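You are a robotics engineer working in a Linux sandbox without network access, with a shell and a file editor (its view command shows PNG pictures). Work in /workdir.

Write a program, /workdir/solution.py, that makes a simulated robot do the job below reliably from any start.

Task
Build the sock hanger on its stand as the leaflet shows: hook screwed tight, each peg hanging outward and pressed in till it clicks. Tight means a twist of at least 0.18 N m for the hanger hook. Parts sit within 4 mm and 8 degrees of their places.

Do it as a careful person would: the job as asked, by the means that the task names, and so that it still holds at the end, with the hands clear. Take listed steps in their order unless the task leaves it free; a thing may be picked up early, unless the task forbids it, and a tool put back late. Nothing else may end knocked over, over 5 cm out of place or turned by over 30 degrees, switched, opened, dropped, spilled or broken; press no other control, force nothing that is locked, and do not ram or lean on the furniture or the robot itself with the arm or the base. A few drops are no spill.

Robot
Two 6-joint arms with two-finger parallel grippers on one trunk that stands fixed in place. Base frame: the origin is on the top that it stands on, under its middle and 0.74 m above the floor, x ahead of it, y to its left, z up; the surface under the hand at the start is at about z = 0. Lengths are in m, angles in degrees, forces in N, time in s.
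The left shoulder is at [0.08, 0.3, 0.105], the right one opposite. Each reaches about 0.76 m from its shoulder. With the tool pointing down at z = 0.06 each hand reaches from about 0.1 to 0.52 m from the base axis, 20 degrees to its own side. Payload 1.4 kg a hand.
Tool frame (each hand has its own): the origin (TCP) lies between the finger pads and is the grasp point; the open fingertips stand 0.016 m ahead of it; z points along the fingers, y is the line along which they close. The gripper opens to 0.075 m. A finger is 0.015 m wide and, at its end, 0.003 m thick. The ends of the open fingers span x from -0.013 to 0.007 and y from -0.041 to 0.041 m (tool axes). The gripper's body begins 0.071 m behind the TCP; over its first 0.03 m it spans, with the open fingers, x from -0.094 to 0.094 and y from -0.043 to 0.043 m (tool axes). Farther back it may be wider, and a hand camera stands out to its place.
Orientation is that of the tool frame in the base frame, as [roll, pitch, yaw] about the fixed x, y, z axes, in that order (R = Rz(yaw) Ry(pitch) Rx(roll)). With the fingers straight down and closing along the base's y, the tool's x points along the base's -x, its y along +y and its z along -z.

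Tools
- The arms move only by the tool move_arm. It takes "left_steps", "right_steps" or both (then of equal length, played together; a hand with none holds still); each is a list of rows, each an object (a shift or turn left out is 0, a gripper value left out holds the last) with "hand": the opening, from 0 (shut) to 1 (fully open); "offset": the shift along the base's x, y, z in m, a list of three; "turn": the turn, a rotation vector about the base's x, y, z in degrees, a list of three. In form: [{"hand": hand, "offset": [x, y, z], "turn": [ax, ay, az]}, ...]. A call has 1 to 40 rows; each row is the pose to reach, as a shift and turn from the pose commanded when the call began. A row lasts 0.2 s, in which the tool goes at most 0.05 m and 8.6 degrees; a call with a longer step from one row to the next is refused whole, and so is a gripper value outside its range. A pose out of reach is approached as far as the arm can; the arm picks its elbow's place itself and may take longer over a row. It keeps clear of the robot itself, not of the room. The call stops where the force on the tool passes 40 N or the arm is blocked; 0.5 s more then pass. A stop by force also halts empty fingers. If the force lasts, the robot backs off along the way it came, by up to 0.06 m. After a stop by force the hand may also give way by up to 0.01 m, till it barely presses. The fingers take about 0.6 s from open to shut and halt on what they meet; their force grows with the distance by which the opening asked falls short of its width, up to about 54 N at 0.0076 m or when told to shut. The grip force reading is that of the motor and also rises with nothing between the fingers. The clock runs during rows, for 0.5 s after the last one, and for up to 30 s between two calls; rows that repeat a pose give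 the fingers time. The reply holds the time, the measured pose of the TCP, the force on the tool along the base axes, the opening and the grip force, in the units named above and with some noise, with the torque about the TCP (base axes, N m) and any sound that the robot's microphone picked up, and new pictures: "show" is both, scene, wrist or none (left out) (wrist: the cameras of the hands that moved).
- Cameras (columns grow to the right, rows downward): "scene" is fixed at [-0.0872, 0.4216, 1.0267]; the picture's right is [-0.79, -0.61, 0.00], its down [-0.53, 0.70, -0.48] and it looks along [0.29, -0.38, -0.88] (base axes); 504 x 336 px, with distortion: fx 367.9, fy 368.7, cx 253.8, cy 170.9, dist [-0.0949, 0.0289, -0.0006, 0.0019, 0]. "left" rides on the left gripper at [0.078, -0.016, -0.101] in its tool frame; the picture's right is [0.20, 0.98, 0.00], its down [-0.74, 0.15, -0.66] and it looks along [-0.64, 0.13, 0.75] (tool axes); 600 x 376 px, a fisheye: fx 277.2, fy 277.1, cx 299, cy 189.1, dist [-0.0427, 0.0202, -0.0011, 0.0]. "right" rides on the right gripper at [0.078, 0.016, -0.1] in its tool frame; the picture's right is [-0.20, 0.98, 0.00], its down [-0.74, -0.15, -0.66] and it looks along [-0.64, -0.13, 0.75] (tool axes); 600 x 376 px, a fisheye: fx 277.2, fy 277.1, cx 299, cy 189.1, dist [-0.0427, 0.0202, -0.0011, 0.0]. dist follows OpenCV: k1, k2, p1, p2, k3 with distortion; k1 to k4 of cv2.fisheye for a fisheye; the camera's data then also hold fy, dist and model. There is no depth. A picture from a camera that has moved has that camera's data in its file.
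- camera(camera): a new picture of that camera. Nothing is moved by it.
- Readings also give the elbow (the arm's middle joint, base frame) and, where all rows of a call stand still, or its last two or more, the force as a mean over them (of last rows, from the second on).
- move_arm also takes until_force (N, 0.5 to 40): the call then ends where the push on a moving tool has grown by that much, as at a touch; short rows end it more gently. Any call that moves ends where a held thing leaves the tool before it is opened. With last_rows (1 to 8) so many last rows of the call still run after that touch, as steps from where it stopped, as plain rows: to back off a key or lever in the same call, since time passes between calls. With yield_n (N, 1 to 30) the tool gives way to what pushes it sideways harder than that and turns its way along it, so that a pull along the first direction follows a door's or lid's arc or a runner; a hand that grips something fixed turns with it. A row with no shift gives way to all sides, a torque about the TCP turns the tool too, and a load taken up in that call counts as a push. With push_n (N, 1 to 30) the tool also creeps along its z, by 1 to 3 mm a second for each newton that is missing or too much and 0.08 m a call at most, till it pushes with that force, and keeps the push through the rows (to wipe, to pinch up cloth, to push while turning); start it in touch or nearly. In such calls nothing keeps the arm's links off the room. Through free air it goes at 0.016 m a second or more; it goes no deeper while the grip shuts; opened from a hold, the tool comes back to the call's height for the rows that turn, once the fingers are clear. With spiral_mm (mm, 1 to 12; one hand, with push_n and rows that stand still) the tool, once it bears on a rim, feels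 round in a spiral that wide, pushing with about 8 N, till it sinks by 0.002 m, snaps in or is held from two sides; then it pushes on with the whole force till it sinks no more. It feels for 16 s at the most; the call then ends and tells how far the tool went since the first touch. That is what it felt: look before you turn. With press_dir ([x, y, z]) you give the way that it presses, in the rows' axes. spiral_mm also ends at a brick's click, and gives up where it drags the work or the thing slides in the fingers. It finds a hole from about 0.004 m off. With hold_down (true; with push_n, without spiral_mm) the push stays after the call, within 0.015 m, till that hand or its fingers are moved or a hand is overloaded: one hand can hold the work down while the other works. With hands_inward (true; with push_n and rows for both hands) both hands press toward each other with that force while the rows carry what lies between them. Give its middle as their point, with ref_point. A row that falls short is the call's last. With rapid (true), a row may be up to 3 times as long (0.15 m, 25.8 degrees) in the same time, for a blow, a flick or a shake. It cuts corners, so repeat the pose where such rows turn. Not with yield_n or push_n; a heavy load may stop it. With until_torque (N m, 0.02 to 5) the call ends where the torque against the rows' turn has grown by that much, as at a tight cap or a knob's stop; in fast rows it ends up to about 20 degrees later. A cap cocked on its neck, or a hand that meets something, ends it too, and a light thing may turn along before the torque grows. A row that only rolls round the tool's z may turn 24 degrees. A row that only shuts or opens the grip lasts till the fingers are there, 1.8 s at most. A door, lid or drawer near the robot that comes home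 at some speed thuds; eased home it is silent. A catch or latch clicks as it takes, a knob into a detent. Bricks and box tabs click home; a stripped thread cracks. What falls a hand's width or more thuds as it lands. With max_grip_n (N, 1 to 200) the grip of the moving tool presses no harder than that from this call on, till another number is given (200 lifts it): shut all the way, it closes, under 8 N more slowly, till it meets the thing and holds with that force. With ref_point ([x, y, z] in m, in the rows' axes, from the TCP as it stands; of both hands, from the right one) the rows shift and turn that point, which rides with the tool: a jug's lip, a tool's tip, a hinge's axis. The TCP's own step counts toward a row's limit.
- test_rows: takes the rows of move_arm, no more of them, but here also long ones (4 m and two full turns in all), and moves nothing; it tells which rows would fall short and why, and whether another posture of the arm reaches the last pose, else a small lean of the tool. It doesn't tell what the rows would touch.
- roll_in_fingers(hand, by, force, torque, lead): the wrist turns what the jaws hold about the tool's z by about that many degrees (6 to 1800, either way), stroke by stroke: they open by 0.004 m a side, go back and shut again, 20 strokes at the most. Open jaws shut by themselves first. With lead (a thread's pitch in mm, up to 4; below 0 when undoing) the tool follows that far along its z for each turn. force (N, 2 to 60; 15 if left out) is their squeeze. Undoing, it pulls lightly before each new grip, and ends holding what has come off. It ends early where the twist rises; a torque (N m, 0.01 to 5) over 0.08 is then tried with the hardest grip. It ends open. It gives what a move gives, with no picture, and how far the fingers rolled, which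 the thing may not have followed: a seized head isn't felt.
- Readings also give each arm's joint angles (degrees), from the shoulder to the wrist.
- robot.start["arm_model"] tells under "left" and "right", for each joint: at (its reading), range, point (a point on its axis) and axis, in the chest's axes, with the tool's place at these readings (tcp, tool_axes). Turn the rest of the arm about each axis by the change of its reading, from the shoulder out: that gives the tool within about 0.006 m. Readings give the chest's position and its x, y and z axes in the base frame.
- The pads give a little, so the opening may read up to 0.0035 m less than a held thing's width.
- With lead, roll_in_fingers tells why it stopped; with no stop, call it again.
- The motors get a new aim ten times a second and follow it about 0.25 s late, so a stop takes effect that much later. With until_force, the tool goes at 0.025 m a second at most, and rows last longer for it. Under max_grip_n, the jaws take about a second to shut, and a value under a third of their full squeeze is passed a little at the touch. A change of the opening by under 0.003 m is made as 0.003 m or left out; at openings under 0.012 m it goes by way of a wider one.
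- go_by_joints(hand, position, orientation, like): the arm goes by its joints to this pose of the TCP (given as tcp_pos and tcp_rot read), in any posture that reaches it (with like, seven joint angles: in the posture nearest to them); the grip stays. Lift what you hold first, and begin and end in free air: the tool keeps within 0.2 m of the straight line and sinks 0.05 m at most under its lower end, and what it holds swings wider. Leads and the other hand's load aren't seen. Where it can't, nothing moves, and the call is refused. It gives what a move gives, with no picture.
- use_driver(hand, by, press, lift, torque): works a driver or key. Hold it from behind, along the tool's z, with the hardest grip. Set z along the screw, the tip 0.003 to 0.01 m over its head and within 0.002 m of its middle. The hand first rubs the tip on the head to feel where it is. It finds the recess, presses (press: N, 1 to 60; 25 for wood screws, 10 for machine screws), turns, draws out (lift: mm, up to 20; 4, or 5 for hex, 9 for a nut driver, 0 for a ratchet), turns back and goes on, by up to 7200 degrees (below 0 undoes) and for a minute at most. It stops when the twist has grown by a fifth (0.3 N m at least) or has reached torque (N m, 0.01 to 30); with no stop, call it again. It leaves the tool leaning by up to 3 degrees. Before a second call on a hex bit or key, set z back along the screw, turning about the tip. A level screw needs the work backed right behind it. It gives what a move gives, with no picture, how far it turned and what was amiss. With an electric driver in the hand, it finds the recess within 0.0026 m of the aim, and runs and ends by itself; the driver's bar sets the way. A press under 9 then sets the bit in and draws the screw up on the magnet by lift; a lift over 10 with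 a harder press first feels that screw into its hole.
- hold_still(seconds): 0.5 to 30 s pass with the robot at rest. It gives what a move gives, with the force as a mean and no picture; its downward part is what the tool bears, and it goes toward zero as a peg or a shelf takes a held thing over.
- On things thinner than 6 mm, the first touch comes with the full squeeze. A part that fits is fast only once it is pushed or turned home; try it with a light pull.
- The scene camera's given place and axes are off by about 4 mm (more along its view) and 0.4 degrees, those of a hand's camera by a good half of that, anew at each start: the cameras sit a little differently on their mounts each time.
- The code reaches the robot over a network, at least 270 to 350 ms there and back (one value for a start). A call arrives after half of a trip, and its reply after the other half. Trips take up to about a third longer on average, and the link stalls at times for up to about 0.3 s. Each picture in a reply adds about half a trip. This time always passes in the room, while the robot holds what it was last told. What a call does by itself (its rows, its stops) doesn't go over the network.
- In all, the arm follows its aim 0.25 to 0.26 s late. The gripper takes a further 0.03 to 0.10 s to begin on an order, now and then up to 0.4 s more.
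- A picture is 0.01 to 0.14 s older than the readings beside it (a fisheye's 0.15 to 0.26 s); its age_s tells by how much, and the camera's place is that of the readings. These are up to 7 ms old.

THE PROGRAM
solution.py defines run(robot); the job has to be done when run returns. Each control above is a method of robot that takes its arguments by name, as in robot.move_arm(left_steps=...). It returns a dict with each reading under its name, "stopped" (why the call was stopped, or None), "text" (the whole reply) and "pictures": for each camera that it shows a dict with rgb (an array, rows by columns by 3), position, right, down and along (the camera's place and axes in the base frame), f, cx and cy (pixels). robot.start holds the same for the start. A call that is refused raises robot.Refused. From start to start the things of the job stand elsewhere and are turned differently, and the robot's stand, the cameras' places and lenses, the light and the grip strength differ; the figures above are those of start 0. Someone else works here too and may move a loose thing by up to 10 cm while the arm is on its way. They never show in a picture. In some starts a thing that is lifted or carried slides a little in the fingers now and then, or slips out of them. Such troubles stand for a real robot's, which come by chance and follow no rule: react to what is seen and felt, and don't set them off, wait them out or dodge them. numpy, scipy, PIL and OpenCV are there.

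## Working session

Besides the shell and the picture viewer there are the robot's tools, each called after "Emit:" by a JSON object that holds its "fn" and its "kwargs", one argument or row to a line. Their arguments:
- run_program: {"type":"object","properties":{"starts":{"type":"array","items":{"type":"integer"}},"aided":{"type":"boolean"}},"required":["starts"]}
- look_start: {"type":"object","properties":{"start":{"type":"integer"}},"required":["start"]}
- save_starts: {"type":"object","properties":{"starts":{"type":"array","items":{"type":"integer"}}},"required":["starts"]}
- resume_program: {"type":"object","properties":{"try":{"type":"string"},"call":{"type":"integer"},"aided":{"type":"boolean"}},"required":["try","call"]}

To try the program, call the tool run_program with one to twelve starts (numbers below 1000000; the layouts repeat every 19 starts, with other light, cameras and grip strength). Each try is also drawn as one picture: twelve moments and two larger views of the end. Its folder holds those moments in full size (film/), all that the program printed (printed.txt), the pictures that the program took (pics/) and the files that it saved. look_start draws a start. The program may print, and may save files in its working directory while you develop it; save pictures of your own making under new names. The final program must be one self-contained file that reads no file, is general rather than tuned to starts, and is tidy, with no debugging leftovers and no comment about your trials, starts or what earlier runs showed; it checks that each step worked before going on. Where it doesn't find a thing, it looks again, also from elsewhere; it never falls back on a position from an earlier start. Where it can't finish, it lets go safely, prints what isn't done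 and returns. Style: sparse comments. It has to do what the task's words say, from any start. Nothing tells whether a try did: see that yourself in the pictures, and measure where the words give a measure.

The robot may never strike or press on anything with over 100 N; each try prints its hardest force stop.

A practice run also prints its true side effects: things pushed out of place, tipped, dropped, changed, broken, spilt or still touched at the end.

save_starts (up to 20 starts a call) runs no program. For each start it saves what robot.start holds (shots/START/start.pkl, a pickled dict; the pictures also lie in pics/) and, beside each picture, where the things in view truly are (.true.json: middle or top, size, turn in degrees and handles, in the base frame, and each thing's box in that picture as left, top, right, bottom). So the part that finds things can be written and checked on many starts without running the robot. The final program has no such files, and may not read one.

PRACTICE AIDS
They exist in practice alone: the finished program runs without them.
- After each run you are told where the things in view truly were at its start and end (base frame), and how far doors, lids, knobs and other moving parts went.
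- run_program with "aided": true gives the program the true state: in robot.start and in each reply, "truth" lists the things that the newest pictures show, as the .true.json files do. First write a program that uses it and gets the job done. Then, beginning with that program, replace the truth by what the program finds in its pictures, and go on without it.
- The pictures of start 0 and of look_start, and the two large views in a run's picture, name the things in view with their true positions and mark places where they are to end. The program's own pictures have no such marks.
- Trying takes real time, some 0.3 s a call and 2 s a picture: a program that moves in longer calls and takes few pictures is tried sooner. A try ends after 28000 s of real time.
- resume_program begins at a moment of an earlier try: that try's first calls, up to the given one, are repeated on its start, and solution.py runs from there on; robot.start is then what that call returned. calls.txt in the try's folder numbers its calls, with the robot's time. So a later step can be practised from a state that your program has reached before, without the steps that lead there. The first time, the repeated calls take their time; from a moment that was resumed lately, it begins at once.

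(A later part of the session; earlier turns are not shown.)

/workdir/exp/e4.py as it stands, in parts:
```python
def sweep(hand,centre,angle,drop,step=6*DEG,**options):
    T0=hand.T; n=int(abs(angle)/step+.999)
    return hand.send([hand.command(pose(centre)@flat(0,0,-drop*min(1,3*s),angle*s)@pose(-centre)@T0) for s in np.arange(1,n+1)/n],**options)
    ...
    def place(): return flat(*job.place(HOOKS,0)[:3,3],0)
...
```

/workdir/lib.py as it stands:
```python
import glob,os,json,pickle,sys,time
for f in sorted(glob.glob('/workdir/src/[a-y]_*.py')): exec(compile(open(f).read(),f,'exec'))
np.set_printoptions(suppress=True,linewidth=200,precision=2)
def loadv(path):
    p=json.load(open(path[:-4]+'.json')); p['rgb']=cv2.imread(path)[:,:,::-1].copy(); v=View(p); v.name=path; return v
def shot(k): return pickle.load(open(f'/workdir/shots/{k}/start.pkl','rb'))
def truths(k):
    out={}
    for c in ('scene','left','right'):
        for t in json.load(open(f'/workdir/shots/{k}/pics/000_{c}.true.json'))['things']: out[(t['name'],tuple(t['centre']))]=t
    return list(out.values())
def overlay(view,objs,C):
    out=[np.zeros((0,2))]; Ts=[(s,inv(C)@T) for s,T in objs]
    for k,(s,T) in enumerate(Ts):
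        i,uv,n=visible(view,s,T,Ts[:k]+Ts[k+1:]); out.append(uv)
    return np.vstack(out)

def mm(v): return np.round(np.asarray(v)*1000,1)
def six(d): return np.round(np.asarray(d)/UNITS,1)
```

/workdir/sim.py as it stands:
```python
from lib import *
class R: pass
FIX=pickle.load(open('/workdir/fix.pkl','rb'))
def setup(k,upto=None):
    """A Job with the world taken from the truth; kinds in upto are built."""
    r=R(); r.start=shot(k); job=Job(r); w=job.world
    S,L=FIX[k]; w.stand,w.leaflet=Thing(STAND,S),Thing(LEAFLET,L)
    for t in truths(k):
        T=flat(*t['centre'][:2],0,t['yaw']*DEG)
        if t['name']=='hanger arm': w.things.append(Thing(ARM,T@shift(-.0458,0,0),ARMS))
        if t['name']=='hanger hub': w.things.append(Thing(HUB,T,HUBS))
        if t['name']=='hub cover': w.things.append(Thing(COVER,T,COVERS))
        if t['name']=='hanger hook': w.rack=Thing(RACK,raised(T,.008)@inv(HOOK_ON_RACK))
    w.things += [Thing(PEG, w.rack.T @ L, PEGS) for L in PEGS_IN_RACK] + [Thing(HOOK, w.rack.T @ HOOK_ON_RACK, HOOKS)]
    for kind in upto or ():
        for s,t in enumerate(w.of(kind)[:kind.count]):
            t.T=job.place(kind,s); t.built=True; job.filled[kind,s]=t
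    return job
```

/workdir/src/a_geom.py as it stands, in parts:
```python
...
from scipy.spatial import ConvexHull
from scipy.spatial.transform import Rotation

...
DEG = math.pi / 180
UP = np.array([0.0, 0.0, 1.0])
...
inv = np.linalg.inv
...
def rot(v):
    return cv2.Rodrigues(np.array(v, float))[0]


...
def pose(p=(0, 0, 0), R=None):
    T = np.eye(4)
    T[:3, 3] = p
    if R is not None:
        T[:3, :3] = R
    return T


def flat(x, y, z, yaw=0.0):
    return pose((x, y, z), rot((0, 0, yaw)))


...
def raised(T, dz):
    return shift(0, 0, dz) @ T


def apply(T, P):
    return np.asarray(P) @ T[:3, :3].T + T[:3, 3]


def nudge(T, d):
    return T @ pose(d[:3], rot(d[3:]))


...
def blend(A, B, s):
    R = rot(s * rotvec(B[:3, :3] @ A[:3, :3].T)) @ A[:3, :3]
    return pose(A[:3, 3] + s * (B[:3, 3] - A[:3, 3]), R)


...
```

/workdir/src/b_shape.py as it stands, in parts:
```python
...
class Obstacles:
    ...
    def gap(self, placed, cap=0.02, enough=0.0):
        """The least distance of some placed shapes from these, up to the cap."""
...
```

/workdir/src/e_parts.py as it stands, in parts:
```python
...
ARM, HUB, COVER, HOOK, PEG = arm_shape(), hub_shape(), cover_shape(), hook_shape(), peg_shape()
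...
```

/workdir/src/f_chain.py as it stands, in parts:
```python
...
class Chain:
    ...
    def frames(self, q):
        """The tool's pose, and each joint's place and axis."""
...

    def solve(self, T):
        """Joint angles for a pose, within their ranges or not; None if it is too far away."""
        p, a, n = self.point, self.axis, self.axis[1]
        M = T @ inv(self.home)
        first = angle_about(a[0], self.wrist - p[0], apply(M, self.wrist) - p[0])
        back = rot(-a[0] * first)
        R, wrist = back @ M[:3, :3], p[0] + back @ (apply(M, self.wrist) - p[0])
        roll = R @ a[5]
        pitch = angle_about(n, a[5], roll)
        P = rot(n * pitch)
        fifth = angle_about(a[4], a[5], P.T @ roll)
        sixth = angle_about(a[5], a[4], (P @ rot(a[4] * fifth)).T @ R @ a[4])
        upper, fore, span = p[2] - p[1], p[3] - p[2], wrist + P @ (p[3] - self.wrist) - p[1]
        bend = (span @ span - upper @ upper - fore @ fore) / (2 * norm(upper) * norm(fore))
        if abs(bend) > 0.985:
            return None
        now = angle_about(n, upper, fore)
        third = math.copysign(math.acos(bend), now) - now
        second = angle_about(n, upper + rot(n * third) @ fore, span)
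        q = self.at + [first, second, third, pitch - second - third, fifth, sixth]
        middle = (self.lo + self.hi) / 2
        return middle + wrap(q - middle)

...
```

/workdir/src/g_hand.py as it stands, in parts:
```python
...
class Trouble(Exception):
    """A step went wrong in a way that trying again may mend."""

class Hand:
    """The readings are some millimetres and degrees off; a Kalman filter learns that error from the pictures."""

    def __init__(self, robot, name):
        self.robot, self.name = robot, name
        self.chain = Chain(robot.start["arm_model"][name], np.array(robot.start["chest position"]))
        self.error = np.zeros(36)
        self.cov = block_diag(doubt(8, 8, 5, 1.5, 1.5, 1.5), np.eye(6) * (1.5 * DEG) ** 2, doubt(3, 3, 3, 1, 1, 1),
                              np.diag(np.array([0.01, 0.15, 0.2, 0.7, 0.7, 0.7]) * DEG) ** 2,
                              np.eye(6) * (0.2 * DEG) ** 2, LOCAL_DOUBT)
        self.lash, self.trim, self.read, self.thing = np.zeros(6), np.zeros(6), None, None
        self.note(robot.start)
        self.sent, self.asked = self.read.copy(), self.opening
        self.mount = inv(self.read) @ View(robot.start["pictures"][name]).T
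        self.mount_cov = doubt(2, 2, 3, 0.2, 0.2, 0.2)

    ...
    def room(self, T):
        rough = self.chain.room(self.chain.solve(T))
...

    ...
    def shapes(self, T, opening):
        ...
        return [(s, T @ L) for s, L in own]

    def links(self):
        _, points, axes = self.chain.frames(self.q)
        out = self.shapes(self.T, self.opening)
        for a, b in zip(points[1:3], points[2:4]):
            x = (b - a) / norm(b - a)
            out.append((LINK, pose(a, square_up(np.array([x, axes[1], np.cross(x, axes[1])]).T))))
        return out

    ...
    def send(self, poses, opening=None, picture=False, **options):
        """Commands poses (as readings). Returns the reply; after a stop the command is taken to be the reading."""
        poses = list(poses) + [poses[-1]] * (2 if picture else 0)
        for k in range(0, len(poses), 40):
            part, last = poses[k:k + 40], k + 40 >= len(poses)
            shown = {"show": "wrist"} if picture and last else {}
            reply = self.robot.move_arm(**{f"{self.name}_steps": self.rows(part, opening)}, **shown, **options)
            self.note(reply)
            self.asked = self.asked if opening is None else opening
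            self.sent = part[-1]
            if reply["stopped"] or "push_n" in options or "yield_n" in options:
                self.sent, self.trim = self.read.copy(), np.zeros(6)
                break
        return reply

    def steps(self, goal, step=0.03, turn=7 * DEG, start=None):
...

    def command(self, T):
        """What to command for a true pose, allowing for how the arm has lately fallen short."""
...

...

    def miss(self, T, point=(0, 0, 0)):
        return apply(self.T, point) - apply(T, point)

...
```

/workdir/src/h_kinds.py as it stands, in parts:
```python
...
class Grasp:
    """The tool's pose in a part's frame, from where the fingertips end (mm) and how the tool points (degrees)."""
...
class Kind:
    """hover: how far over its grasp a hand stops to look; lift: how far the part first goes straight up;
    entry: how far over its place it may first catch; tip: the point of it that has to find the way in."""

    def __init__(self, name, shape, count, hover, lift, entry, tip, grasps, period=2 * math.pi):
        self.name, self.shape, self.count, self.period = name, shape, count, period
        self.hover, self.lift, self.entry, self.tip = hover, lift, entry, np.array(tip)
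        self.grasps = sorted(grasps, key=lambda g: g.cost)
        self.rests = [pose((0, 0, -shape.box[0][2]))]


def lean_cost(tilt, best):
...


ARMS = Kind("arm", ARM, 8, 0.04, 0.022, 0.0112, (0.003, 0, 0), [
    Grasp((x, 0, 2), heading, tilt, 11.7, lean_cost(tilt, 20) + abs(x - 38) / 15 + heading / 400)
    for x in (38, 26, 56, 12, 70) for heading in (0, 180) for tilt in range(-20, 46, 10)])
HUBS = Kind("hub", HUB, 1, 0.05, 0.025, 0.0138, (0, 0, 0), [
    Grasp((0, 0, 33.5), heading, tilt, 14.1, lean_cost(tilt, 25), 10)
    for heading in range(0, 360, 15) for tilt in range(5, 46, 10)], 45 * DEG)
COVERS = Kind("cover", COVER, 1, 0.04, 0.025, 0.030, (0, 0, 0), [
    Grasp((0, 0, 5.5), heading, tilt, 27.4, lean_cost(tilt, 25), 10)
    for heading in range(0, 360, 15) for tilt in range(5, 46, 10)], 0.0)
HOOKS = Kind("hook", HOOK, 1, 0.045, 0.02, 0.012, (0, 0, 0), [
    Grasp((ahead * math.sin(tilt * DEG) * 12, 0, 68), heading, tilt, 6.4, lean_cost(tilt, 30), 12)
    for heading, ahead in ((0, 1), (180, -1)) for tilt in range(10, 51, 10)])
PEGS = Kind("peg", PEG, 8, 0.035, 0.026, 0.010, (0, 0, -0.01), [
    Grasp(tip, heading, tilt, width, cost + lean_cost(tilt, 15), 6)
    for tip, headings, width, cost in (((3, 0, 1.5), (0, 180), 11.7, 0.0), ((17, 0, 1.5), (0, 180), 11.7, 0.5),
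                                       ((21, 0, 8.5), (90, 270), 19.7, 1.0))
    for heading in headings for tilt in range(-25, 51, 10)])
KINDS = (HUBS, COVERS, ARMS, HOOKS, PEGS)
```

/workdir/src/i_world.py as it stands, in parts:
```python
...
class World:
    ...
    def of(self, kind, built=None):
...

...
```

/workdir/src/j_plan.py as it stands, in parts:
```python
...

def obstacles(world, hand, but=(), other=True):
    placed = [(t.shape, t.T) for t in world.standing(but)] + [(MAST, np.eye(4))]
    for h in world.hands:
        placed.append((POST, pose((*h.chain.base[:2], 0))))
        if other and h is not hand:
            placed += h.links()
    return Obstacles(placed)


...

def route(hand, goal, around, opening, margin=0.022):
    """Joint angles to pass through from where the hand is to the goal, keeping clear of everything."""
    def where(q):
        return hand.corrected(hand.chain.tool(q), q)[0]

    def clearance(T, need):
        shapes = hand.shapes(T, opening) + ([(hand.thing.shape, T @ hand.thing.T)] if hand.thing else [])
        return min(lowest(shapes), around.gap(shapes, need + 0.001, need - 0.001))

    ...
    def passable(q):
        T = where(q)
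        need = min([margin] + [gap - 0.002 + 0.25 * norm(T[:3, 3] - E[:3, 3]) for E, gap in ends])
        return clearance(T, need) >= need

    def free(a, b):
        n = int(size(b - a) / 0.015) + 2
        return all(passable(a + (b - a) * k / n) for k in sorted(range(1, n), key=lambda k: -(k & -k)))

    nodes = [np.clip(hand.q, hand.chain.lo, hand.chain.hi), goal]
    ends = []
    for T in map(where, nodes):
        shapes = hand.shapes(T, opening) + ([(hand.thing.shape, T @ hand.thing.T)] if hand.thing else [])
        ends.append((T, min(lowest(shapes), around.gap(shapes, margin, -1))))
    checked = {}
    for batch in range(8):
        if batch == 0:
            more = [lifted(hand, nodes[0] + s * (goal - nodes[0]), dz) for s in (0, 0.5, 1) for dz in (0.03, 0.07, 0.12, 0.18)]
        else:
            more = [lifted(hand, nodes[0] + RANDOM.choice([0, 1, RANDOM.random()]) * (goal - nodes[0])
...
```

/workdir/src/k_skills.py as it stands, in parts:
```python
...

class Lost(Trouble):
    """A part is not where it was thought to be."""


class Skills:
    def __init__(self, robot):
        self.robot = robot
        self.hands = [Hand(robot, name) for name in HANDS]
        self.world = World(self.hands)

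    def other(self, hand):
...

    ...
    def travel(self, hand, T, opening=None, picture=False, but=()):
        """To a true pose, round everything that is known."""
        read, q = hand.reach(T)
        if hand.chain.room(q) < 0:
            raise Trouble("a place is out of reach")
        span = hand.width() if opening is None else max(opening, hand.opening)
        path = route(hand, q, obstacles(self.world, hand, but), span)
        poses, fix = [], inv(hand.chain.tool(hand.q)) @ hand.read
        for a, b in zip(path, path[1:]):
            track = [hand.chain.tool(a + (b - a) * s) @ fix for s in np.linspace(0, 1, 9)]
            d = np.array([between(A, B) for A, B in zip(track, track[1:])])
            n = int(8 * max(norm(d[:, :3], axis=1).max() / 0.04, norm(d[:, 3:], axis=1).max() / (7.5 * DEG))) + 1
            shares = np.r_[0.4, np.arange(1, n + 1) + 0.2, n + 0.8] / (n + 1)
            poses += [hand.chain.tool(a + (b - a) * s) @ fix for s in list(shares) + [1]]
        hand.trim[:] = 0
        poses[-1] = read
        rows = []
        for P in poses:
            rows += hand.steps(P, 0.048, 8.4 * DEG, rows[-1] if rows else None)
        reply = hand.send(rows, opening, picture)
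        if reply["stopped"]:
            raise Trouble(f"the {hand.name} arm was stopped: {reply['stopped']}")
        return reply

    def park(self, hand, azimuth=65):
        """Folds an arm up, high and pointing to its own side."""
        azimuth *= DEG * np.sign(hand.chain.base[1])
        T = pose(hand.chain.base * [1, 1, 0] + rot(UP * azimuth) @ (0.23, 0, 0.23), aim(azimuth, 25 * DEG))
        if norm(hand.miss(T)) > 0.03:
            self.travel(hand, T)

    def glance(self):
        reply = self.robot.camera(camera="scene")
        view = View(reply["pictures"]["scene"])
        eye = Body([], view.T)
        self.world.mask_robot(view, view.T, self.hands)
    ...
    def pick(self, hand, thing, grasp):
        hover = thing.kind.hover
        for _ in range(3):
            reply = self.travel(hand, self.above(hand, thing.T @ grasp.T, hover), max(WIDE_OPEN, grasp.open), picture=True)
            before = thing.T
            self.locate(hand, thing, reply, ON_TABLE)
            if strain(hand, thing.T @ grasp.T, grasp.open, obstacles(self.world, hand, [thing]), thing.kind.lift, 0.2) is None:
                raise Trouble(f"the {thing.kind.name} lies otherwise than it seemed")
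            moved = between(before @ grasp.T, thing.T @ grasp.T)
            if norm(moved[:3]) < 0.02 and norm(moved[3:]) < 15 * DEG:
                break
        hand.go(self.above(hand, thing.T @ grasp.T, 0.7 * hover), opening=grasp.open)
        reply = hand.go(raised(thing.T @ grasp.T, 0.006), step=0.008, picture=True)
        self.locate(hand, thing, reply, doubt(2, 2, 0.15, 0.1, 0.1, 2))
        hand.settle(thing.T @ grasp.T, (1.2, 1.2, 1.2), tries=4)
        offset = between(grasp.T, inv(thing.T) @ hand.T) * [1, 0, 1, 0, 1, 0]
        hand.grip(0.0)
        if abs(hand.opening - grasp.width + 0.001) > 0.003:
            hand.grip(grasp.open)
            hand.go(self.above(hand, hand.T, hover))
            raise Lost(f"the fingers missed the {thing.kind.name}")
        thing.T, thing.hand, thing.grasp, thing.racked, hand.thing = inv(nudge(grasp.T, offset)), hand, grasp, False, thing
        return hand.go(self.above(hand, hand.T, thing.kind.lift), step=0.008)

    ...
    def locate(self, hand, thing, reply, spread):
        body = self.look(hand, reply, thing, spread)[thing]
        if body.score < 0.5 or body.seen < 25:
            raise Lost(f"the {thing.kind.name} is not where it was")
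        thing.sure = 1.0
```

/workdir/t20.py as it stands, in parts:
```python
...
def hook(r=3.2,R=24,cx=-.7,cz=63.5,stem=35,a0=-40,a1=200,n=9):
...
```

View /workdir/v/a.png

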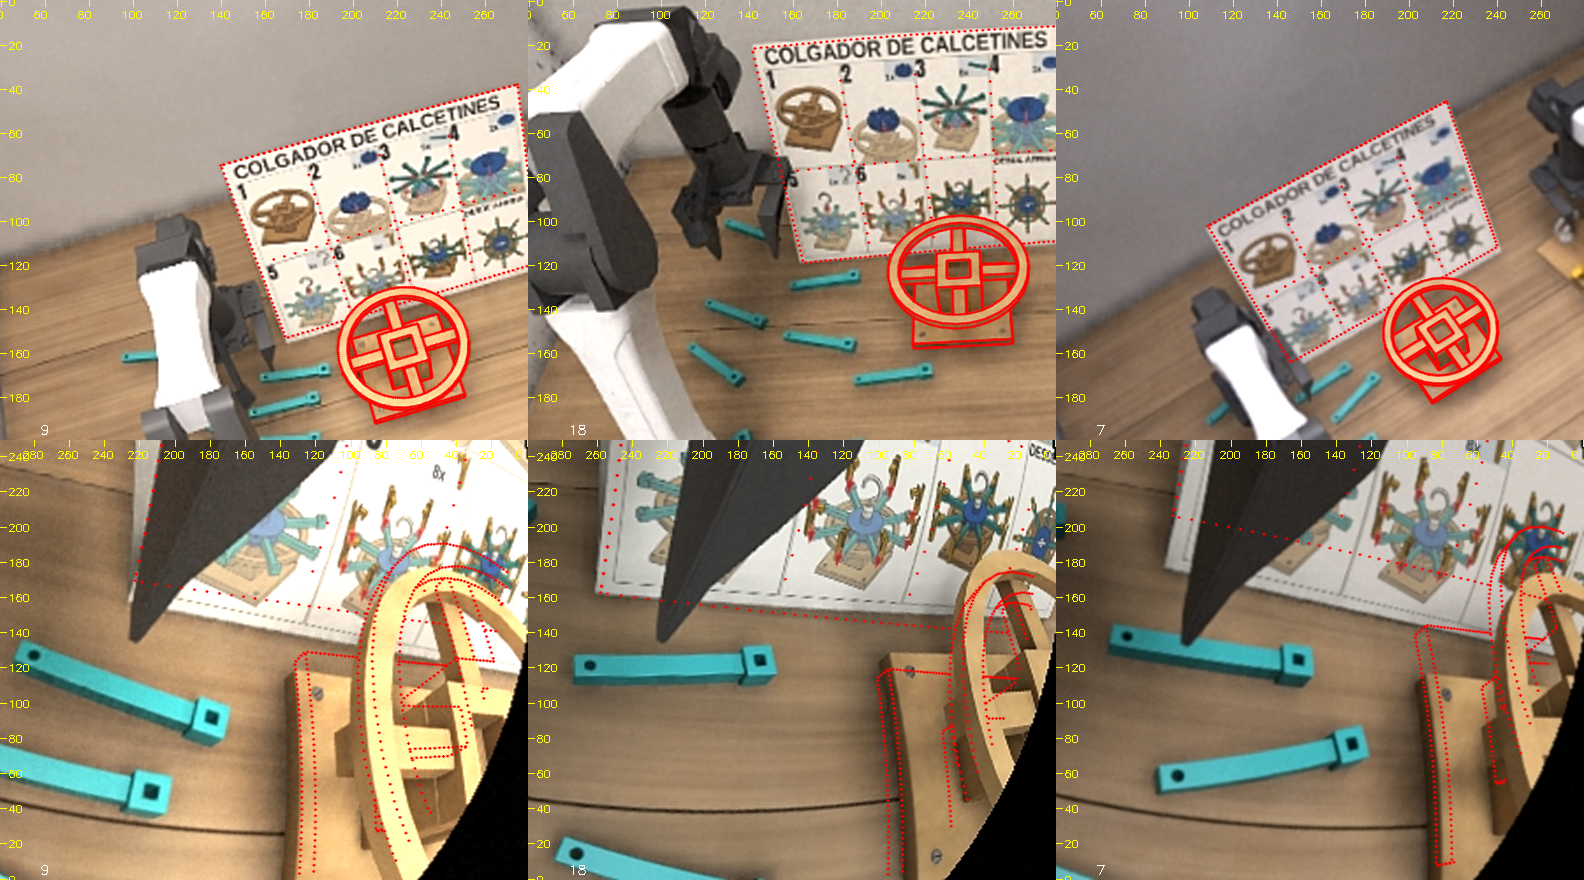

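```bash
cd /workdir && cat > t24.py <<'E'
from sim import *
for k in map(int,sys.argv[1:]):
    job=setup(k,(HUBS,ARMS,COVERS,HOOKS)); w=job.world; hook=w.of(HOOKS)[0]; hand=job.hands[0]
    P=job.place(PEGS,0); print(k)
    ar=obstacles(w,hand,[],False)
    for h in (90,270):
        for lean in (0,6,12,18,24):
            s=''
            for t in range(-25,76,5):
                g=Grasp((0,0,0),h,t,19.7,0,6,frame=pose((.021,0,.0085),rot((0,-lean*DEG,0))))
                T=P@g.T; r=min(hand.room(T),hand.room(raised(T,.014)))/DEG
                s+='  .' if r<0 else '  x' if ar.gap(hand.shapes(T,g.open)[2:])<.006 else '%3d'%r
            print('  ',h,'lean %2d'%lean,s)
    for x,z in ((3,1.5),(17,1.5),(21,8)):
      for hy in (0,45,90):
        hook.T=flat(*hook.T[:3,3],hy*DEG); ar=obstacles(w,hand,[],False); s=''
        for t in range(-10,41,5):
            g=Grasp((x,0,z),0,t,11.7,0,6); T=P@g.T; r=min(hand.room(T),hand.room(raised(T,.014)))/DEG
            s+=' %3d/%-3d'%(max(r,-9),1000*ar.gap(hand.shapes(T,g.open)[2:]))
        print('   out',x,z,'hook',hy,s)
E
python3 t24.py 2 12 13
```

```text
2
   90 lean  0   .  .  .  .  .  .  .  .  .  .  .  .  .  .  .  .  .  .  .  .  .
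   90 lean  6   .  .  .  .  .  .  .  .  .  .  .  .  .  .  .  .  .  .  .  .  .
   90 lean 12  10 11 12 12 12 11 10  9  7  5  3  0  .  .  .  .  .  .  .  .  .
   90 lean 18  21 22 23 23 23 23 22 21 19 17 15 12  9  5  .  .  .  .  .  .  .
   90 lean 24  32 33 33 33 31 29 27 24 22 19 17 13 10  6  1  .  .  .  .  .  .
   270 lean  0   .  .  .  .  .  .  .  .  .  .  .  .  .  .  .  .  .  .  .  .  .
   270 lean  6   .  .  .  .  .  .  .  .  .  .  .  .  .  .  .  .  .  .  .  .  .
   270 lean 12   .  2  5  7  8 10 10 11 11 11 10  9  8  6  4  0  .  .  .  .  .
   270 lean 18  12 15 17 19 20 21 22 23 23 22 22 21 20 18 15 12  7  0  .  .  .
   270 lean 24  23 25 28 30 31 32 33 33 32 30 27 25 22 19 16 11  6  0  .  .  .
   out 3 1.5 hook 0   -9/20   -9/20   -9/12   -9/4    -2/-1   10/-1   20/-8   30/-9   38/-9   46/-9   55/-9 
   out 3 1.5 hook 45   -9/20   -9/20   -9/17   -9/8    -2/0    10/0    20/-8   30/-9   38/-9   46/-9   55/-9 
   out 3 1.5 hook 90   -9/20   -9/20   -9/19   -9/9    -2/-1   10/-10  20/-5   30/-9   38/-7   46/-5   55/-4 
   out 17 1.5 hook 0   -9/20   -9/20   -9/20   -9/11   -9/2     6/0    18/-4   28/-9   37/-9   46/-9   54/-9 
   out 17 1.5 hook 45   -9/20   -9/20   -9/20   -9/15   -9/6     6/1    18/0    28/-9   37/-9   46/-8   54/-9 
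   out 17 1.5 hook 90   -9/20   -9/20   -9/20   -9/17   -9/5     6/-2   18/-6   28/-2   37/-4   46/-5   54/-9 
   out 21 8 hook 0   -9/20   -9/20   -9/20   -9/17   -9/7     2/0    15/-1   26/-8   35/-9   44/-9   52/-9 
   out 21 8 hook 45   -9/20   -9/20   -9/20   -9/20   -9/10    2/2    15/0    26/-5   35/-9   44/-9   52/-9 
   out 21 8 hook 90   -9/20   -9/20   -9/20   -9/20   -9/12    2/0    15/-4   26/-8   35/-4   44/-3   52/-7 
12
   90 lean  0   .  .  .  .  .  .  .  .  .  .  .  .  .  .  .  .  .  .  .  .  .
   90 lean  6   .  .  .  .  .  .  .  .  .  .  .  .  .  .  .  .  .  .  .  .  .
   90 lean 12  10 11 11 12 12 12 11 10  9  7  5  3  0  .  .  .  .  .  .  .  .
   90 lean 18  20 22 22 23 23 23 23 22 21 19 17 15 12  8  3  .  .  .  .  .  .
   90 lean 24  31 32 33 33 33 31 28 26 24 21 19 16 12  8  4  .  .  .  .  .  .
   270 lean  0   .  .  .  .  .  .  .  .  .  .  .  .  .  .  .  .  .  .  .  .  .
   270 lean  6   .  .  .  .  .  .  .  .  .  .  .  .  .  .  .  .  .  .  .  .  .
   270 lean 12   3  5  7  9 10 11 11 11 11 11 10  9  7  5  2  .  .  .  .  .  .
   270 lean 18  14 17 19 20 21 22 23 23 23 22 21 20 18 16 13  9  3  .  .  .  .
   270 lean 24  25 27 29 31 32 33 33 32 30 28 25 23 20 17 13  8  2  .  .  .  .
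   out 3 1.5 hook 0   -9/20   -9/20   -9/14   -9/5     0/0    12/-1   21/-8   30/-9   39/-9   47/-9   55/-9 
   out 3 1.5 hook 45   -9/20   -9/20   -9/18   -9/9     0/2    12/0    21/-8   30/-9   39/-9   47/-9   55/-9 
   out 3 1.5 hook 90   -9/20   -9/20   -9/20   -9/10    0/0    12/-9   21/-5   30/-9   39/-7   47/-5   55/-4 
   out 17 1.5 hook 0   -9/10   -9/19   -9/20   -9/13   -9/3     8/0    19/-4   28/-9   37/-9   46/-9   54/-9 
   out 17 1.5 hook 45   -9/10   -9/19   -9/20   -9/16   -9/7     8/2    19/0    28/-9   37/-9   46/-8   54/-9 
   out 17 1.5 hook 90   -9/10   -9/19   -9/20   -9/18   -9/7     8/-2   19/-6   28/-2   37/-4   46/-5   54/-9 
   out 21 8 hook 0   -9/10   -9/19   -9/20   -9/18   -9/8     4/1    16/0    26/-8   35/-9   44/-9   53/-9 
   out 21 8 hook 45   -9/10   -9/19   -9/20   -9/20   -9/12    4/3    16/1    26/-5   35/-9   44/-9   53/-9 
   out 21 8 hook 90   -9/10   -9/19   -9/20   -9/20   -9/13    4/1    16/-3   26/-7   35/-4   44/-3   53/-7 
13
   90 lean  0   .  .  .  .  .  .  .  .  .  .  .  .  .  .  .  .  .  .  .  .  .
   90 lean  6   1  2  2  2  1  1  0  .  .  .  .  .  .  .  .  .  .  .  .  .  .
   90 lean 12  12 13 13 14 13 13 12 11  9  7  5  2  .  .  .  .  .  .  .  .  .
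   90 lean 18  23 24 24 24 24 24 23 22 21 19 16 13 10  6  1  .  .  .  .  .  .
   90 lean 24  33 34 34 33 31 29 27 24 22 19 16 13  9  5  0  .  .  .  .  .  .
   270 lean  0   .  .  .  .  .  .  .  .  .  .  .  .  .  .  .  .  .  .  .  .  .
   270 lean  6   .  .  .  .  .  .  .  0  0  0  .  .  .  .  .  .  .  .  .  .  .
   270 lean 12   2  5  7  9 10 12 12 13 13 13 12 11 10  8  6  2  .  .  .  .  .
   270 lean 18  13 16 18 20 22 23 23 24 24 24 23 22 21 19 15 11  6  0  .  .  .
   270 lean 24  24 26 29 31 32 33 34 34 32 30 27 25 22 19 15 11  6  .  .  .  .
   out 3 1.5 hook 0   -9/12   -9/20   -9/13   -9/4     2/0    13/-1   22/-8   31/-9   39/-9   47/-9   55/-9 
   out 3 1.5 hook 45   -9/12   -9/20   -9/18   -9/8     2/1    13/0    22/-8   31/-9   39/-9   47/-9   55/-9 
   out 3 1.5 hook 90   -9/12   -9/20   -9/20   -9/10    2/0    13/-9   22/-5   31/-9   39/-7   47/-5   55/-4 
   out 17 1.5 hook 0   -9/0    -9/8    -9/18   -9/12   -4/3    10/0    20/-4   29/-9   38/-9   46/-9   55/-9 
   out 17 1.5 hook 45   -9/0    -9/8    -9/18   -9/16   -4/7    10/2    20/0    29/-9   38/-9   46/-8   55/-9 
   out 17 1.5 hook 90   -9/0    -9/8    -9/18   -9/18   -4/6    10/-2   20/-6   29/-2   38/-4   46/-5   55/-9 
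   out 21 8 hook 0   -9/0    -9/8    -9/17   -9/18   -9/7     6/1    18/0    27/-8   36/-9   45/-9   53/-9 
   out 21 8 hook 45   -9/0    -9/8    -9/17   -9/20   -9/11    6/3    18/1    27/-5   36/-9   45/-9   53/-9 
   out 21 8 hook 90   -9/0    -9/8    -9/17   -9/20   -9/13    6/1    18/-3   27/-7   36/-4   45/-3   53/-7 
```

```bash
cd /workdir && cp -r src old/src2 && python3 - <<'E'
import re
def sub(f,a,b,n=1):
    s=open(f).read(); assert s.count(a)>=1,(f,a); open(f,'w').write(s.replace(a,b) if n==0 else s.replace(a,b,n))
# ---- hand
sub('src/g_hand.py','''class Hand:
''','''class Lost(Trouble):
    """A part is not where it was thought to be."""

    def __init__(self, thing, why):
        super().__init__(f"the {thing.kind.name} {why}")
        self.thing = thing


class Hand:
''')
sub('src/g_hand.py','self.sent, self.asked = self.read.copy(), self.opening','self.sent, self.asked, self.drift = self.read.copy(), self.opening, 0.5')
sub('src/g_hand.py','''    def links(self):
        _, points, axes''','''    def bones(self, q):
        """Points along the arm from its elbow to its gripper."""
        T, points, _ = self.chain.frames(q)
        joints = [points[2], points[3], self.chain.wrist_at(T), apply(T, (-0.04, 0, -0.1))]
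        return np.vstack([np.linspace(a, b, n) for a, b, n in zip(joints, joints[1:], (8, 3, 3))])

    def links(self):
        _, points, axes''')
sub('src/f_chain.py','''    def solve(self, T):''','''    def wrist_at(self, T):
        return apply(T @ inv(self.home), self.wrist)

    def solve(self, T):''')
sub('src/g_hand.py','''            if reply["stopped"] or "push_n" in options or "yield_n" in options:
                self.sent, self.trim = self.read.copy(), np.zeros(6)
                break
        return reply
''','''            if reply["stopped"]:
                self.sent, self.trim, self.drift = self.read.copy(), np.zeros(6), 1.0
                break
        if self.thing and self.asked == 0 and self.opening < 0.4 * self.thing.grasp.width:
            raise Lost(self.let_go(), "slipped out of the fingers")
        return reply

    def take(self, thing, grasp, T):
        thing.T, thing.hand, thing.grasp, thing.racked, self.thing = T, self, grasp, False, thing

    def let_go(self):
        thing = self.thing
        thing.T, thing.hand, self.thing = self.T @ thing.T, None, None
        return thing
''')
sub('src/g_hand.py','''    def miss(self, T''','''    def sweep(self, T, centre, angle, **options):
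        """From a pose round an upright axis."""
        n = int(abs(angle) / (8.3 * DEG)) + 1
        turns = [pose(centre) @ flat(0, 0, 0, angle * k / n) @ pose(-centre) for k in range(1, n + 1)]
        poses = [self.sent]
        for M in turns:
            poses += self.steps(self.command(M @ T), turn=8.5 * DEG, start=poses[-1])
        return self.send(poses, **options)

    def miss(self, T''')
# ---- kinds
s=open('src/h_kinds.py').read()
a=s.index('HOOKS = Kind'); b=s.index('KINDS = ')
s=s[:a]+'''HOOKS = Kind("hook", HOOK, 1, 0.045, 0.02, 0.012, (0, 0, 0), [
    hook_grasp(quarter, tilt) for quarter in range(4) for tilt in range(20, 56, 5)], proud=0.0082)
PEGS = Kind("peg", PEG, 8, 0.035, 0.026, 0.010, (0, 0, -0.01), [
    Grasp((x, 0, 1.5), heading, tilt, 11.7, x / 25 + lean_cost(tilt, 25), 6)
    for x in (3, 17) for heading in (0, 180) for tilt in range(-25, 76, 10)] + [
    Grasp((0, 0, 0), heading, tilt, 19.7, 1 + lean / 7 + lean_cost(tilt, 25), 6, pose((0.021, 0, z), rot((0, -lean * DEG, 0))))
    for lean, z in ((0, 0.0085), (7, 0.0095)) for heading in (90, 270) for tilt in range(-25, 76, 10)], proud=0.004)
'''+s[b:]
s=s.replace('''ARMS = Kind(''','''def hook_grasp(quarter, tilt):
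    """By the ring's faces for an even quarter, by its rim for an odd one."""
    x, y = rot(UP * quarter * math.pi / 2)[:2, 0] * 8
    z, width = ((68, 8), (55, 54.5))[quarter % 2]
    return Grasp((x, y, z), 90 * quarter, tilt, width, lean_cost(tilt, 40), 10.2)


ARMS = Kind(''',1)
s=s.replace('''    entry: how far over its place it may first catch; tip: the point of it that has to find the way in."""

    def __init__(self, name, shape, count, hover, lift, entry, tip, grasps, period=2 * math.pi):
        self.name, self.shape, self.count, self.period = name, shape, count, period
''','''    entry: how far over its place it may first catch; tip: the point of it that has to find the way in;
    proud: how far over its place it rests until it is screwed or pressed home."""

    def __init__(self, name, shape, count, hover, lift, entry, tip, grasps, period=2 * math.pi, proud=0.0):
        self.name, self.shape, self.count, self.period, self.proud = name, shape, count, period, proud
''')
open('src/h_kinds.py','w').write(s)
# ---- plan: keep the forearms apart
sub('src/j_plan.py','def route(hand, goal, around, opening, margin=0.022):','def route(hand, goal, around, opening, bones, margin=0.022):')
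sub('src/j_plan.py','''        T = where(q)
        need = min(''','''        if cdist(hand.bones(q), bones).min() < apart:
            return False
        T = where(q)
        need = min(''')
sub('src/j_plan.py','''    ends = []
''','''    ends, apart = [], min([ARMS_APART] + [cdist(hand.bones(q), bones).min() - 0.005 for q in nodes])
''')
sub('src/j_plan.py','''def obstacles(''','''ARMS_APART = 0.115


def obstacles(''')
sub('src/a_geom.py','from scipy.spatial.transform','from scipy.spatial.distance import cdist\nfrom scipy.spatial.transform')
# ---- skills
sub('src/k_skills.py','''class Lost(Trouble):
    """A part is not where it was thought to be."""


''','')
sub('src/k_skills.py','''        path = route(hand, q, obstacles(self.world, hand, but), span)
''','''        other = self.other(hand)
        path = route(hand, q, obstacles(self.world, hand, but), span, other.bones(other.q))
''')
sub('src/k_skills.py','''            raise Trouble(f"the {hand.name} arm was stopped: {reply['stopped']}")
''','''            raise Trouble(f"the {hand.name} arm was stopped: {reply['stopped']}")
        hand.sent, hand.drift = blend(hand.sent, hand.read, hand.drift), max(0.1, hand.drift / (1 + hand.drift))
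''')
sub('src/k_skills.py','raise Lost(f"the fingers missed the {thing.kind.name}")','raise Lost(thing, "was missed by the fingers")')
sub('src/k_skills.py','raise Lost(f"the {thing.kind.name} is not where it was")','raise Lost(thing, "is not where it was")')
sub('src/k_skills.py','        thing.T, thing.hand, thing.grasp, thing.racked, hand.thing = inv(nudge(grasp.T, offset)), hand, grasp, False, thing\n','        hand.take(thing, grasp, inv(nudge(grasp.T, offset)))\n')
E
grep -n "bodies = {t" -B8 -A6 src/k_skills.py | head -40
```

```text
24-        view, eye = hand.view(reply), hand.eye()
25-        world.mask_robot(view, eye.T, [self.other(hand)])
26-
27-        def shows(thing):
28-            X = apply(inv(eye.T), thing.middle())
29-            return norm(X) < 0.3 + 2 * thing.shape.radius and X[2] > 0.4 * norm(X) - thing.shape.radius
30-
31-        shown = [t for t in world.standing() if shows(t)]
32:        bodies = {t: t.body(t.cov + JOSTLED if t.built else t.cov) for t in shown
33-                  if (t.built or t.kind is None) and t is not focus}
34-        racked = [t for t in shown if t.racked and t is not focus and world.rack in bodies]
35-        for t in racked:
36-            bodies[t] = Body(t.shape, t.T, doubt(1, 1, 0.3, 1, 1, 1.5), weight=0.5)
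37-        blockers = [Body(t.shape, t.T) for t in shown if t not in bodies and t is not focus]
38-        if hand.thing:
```

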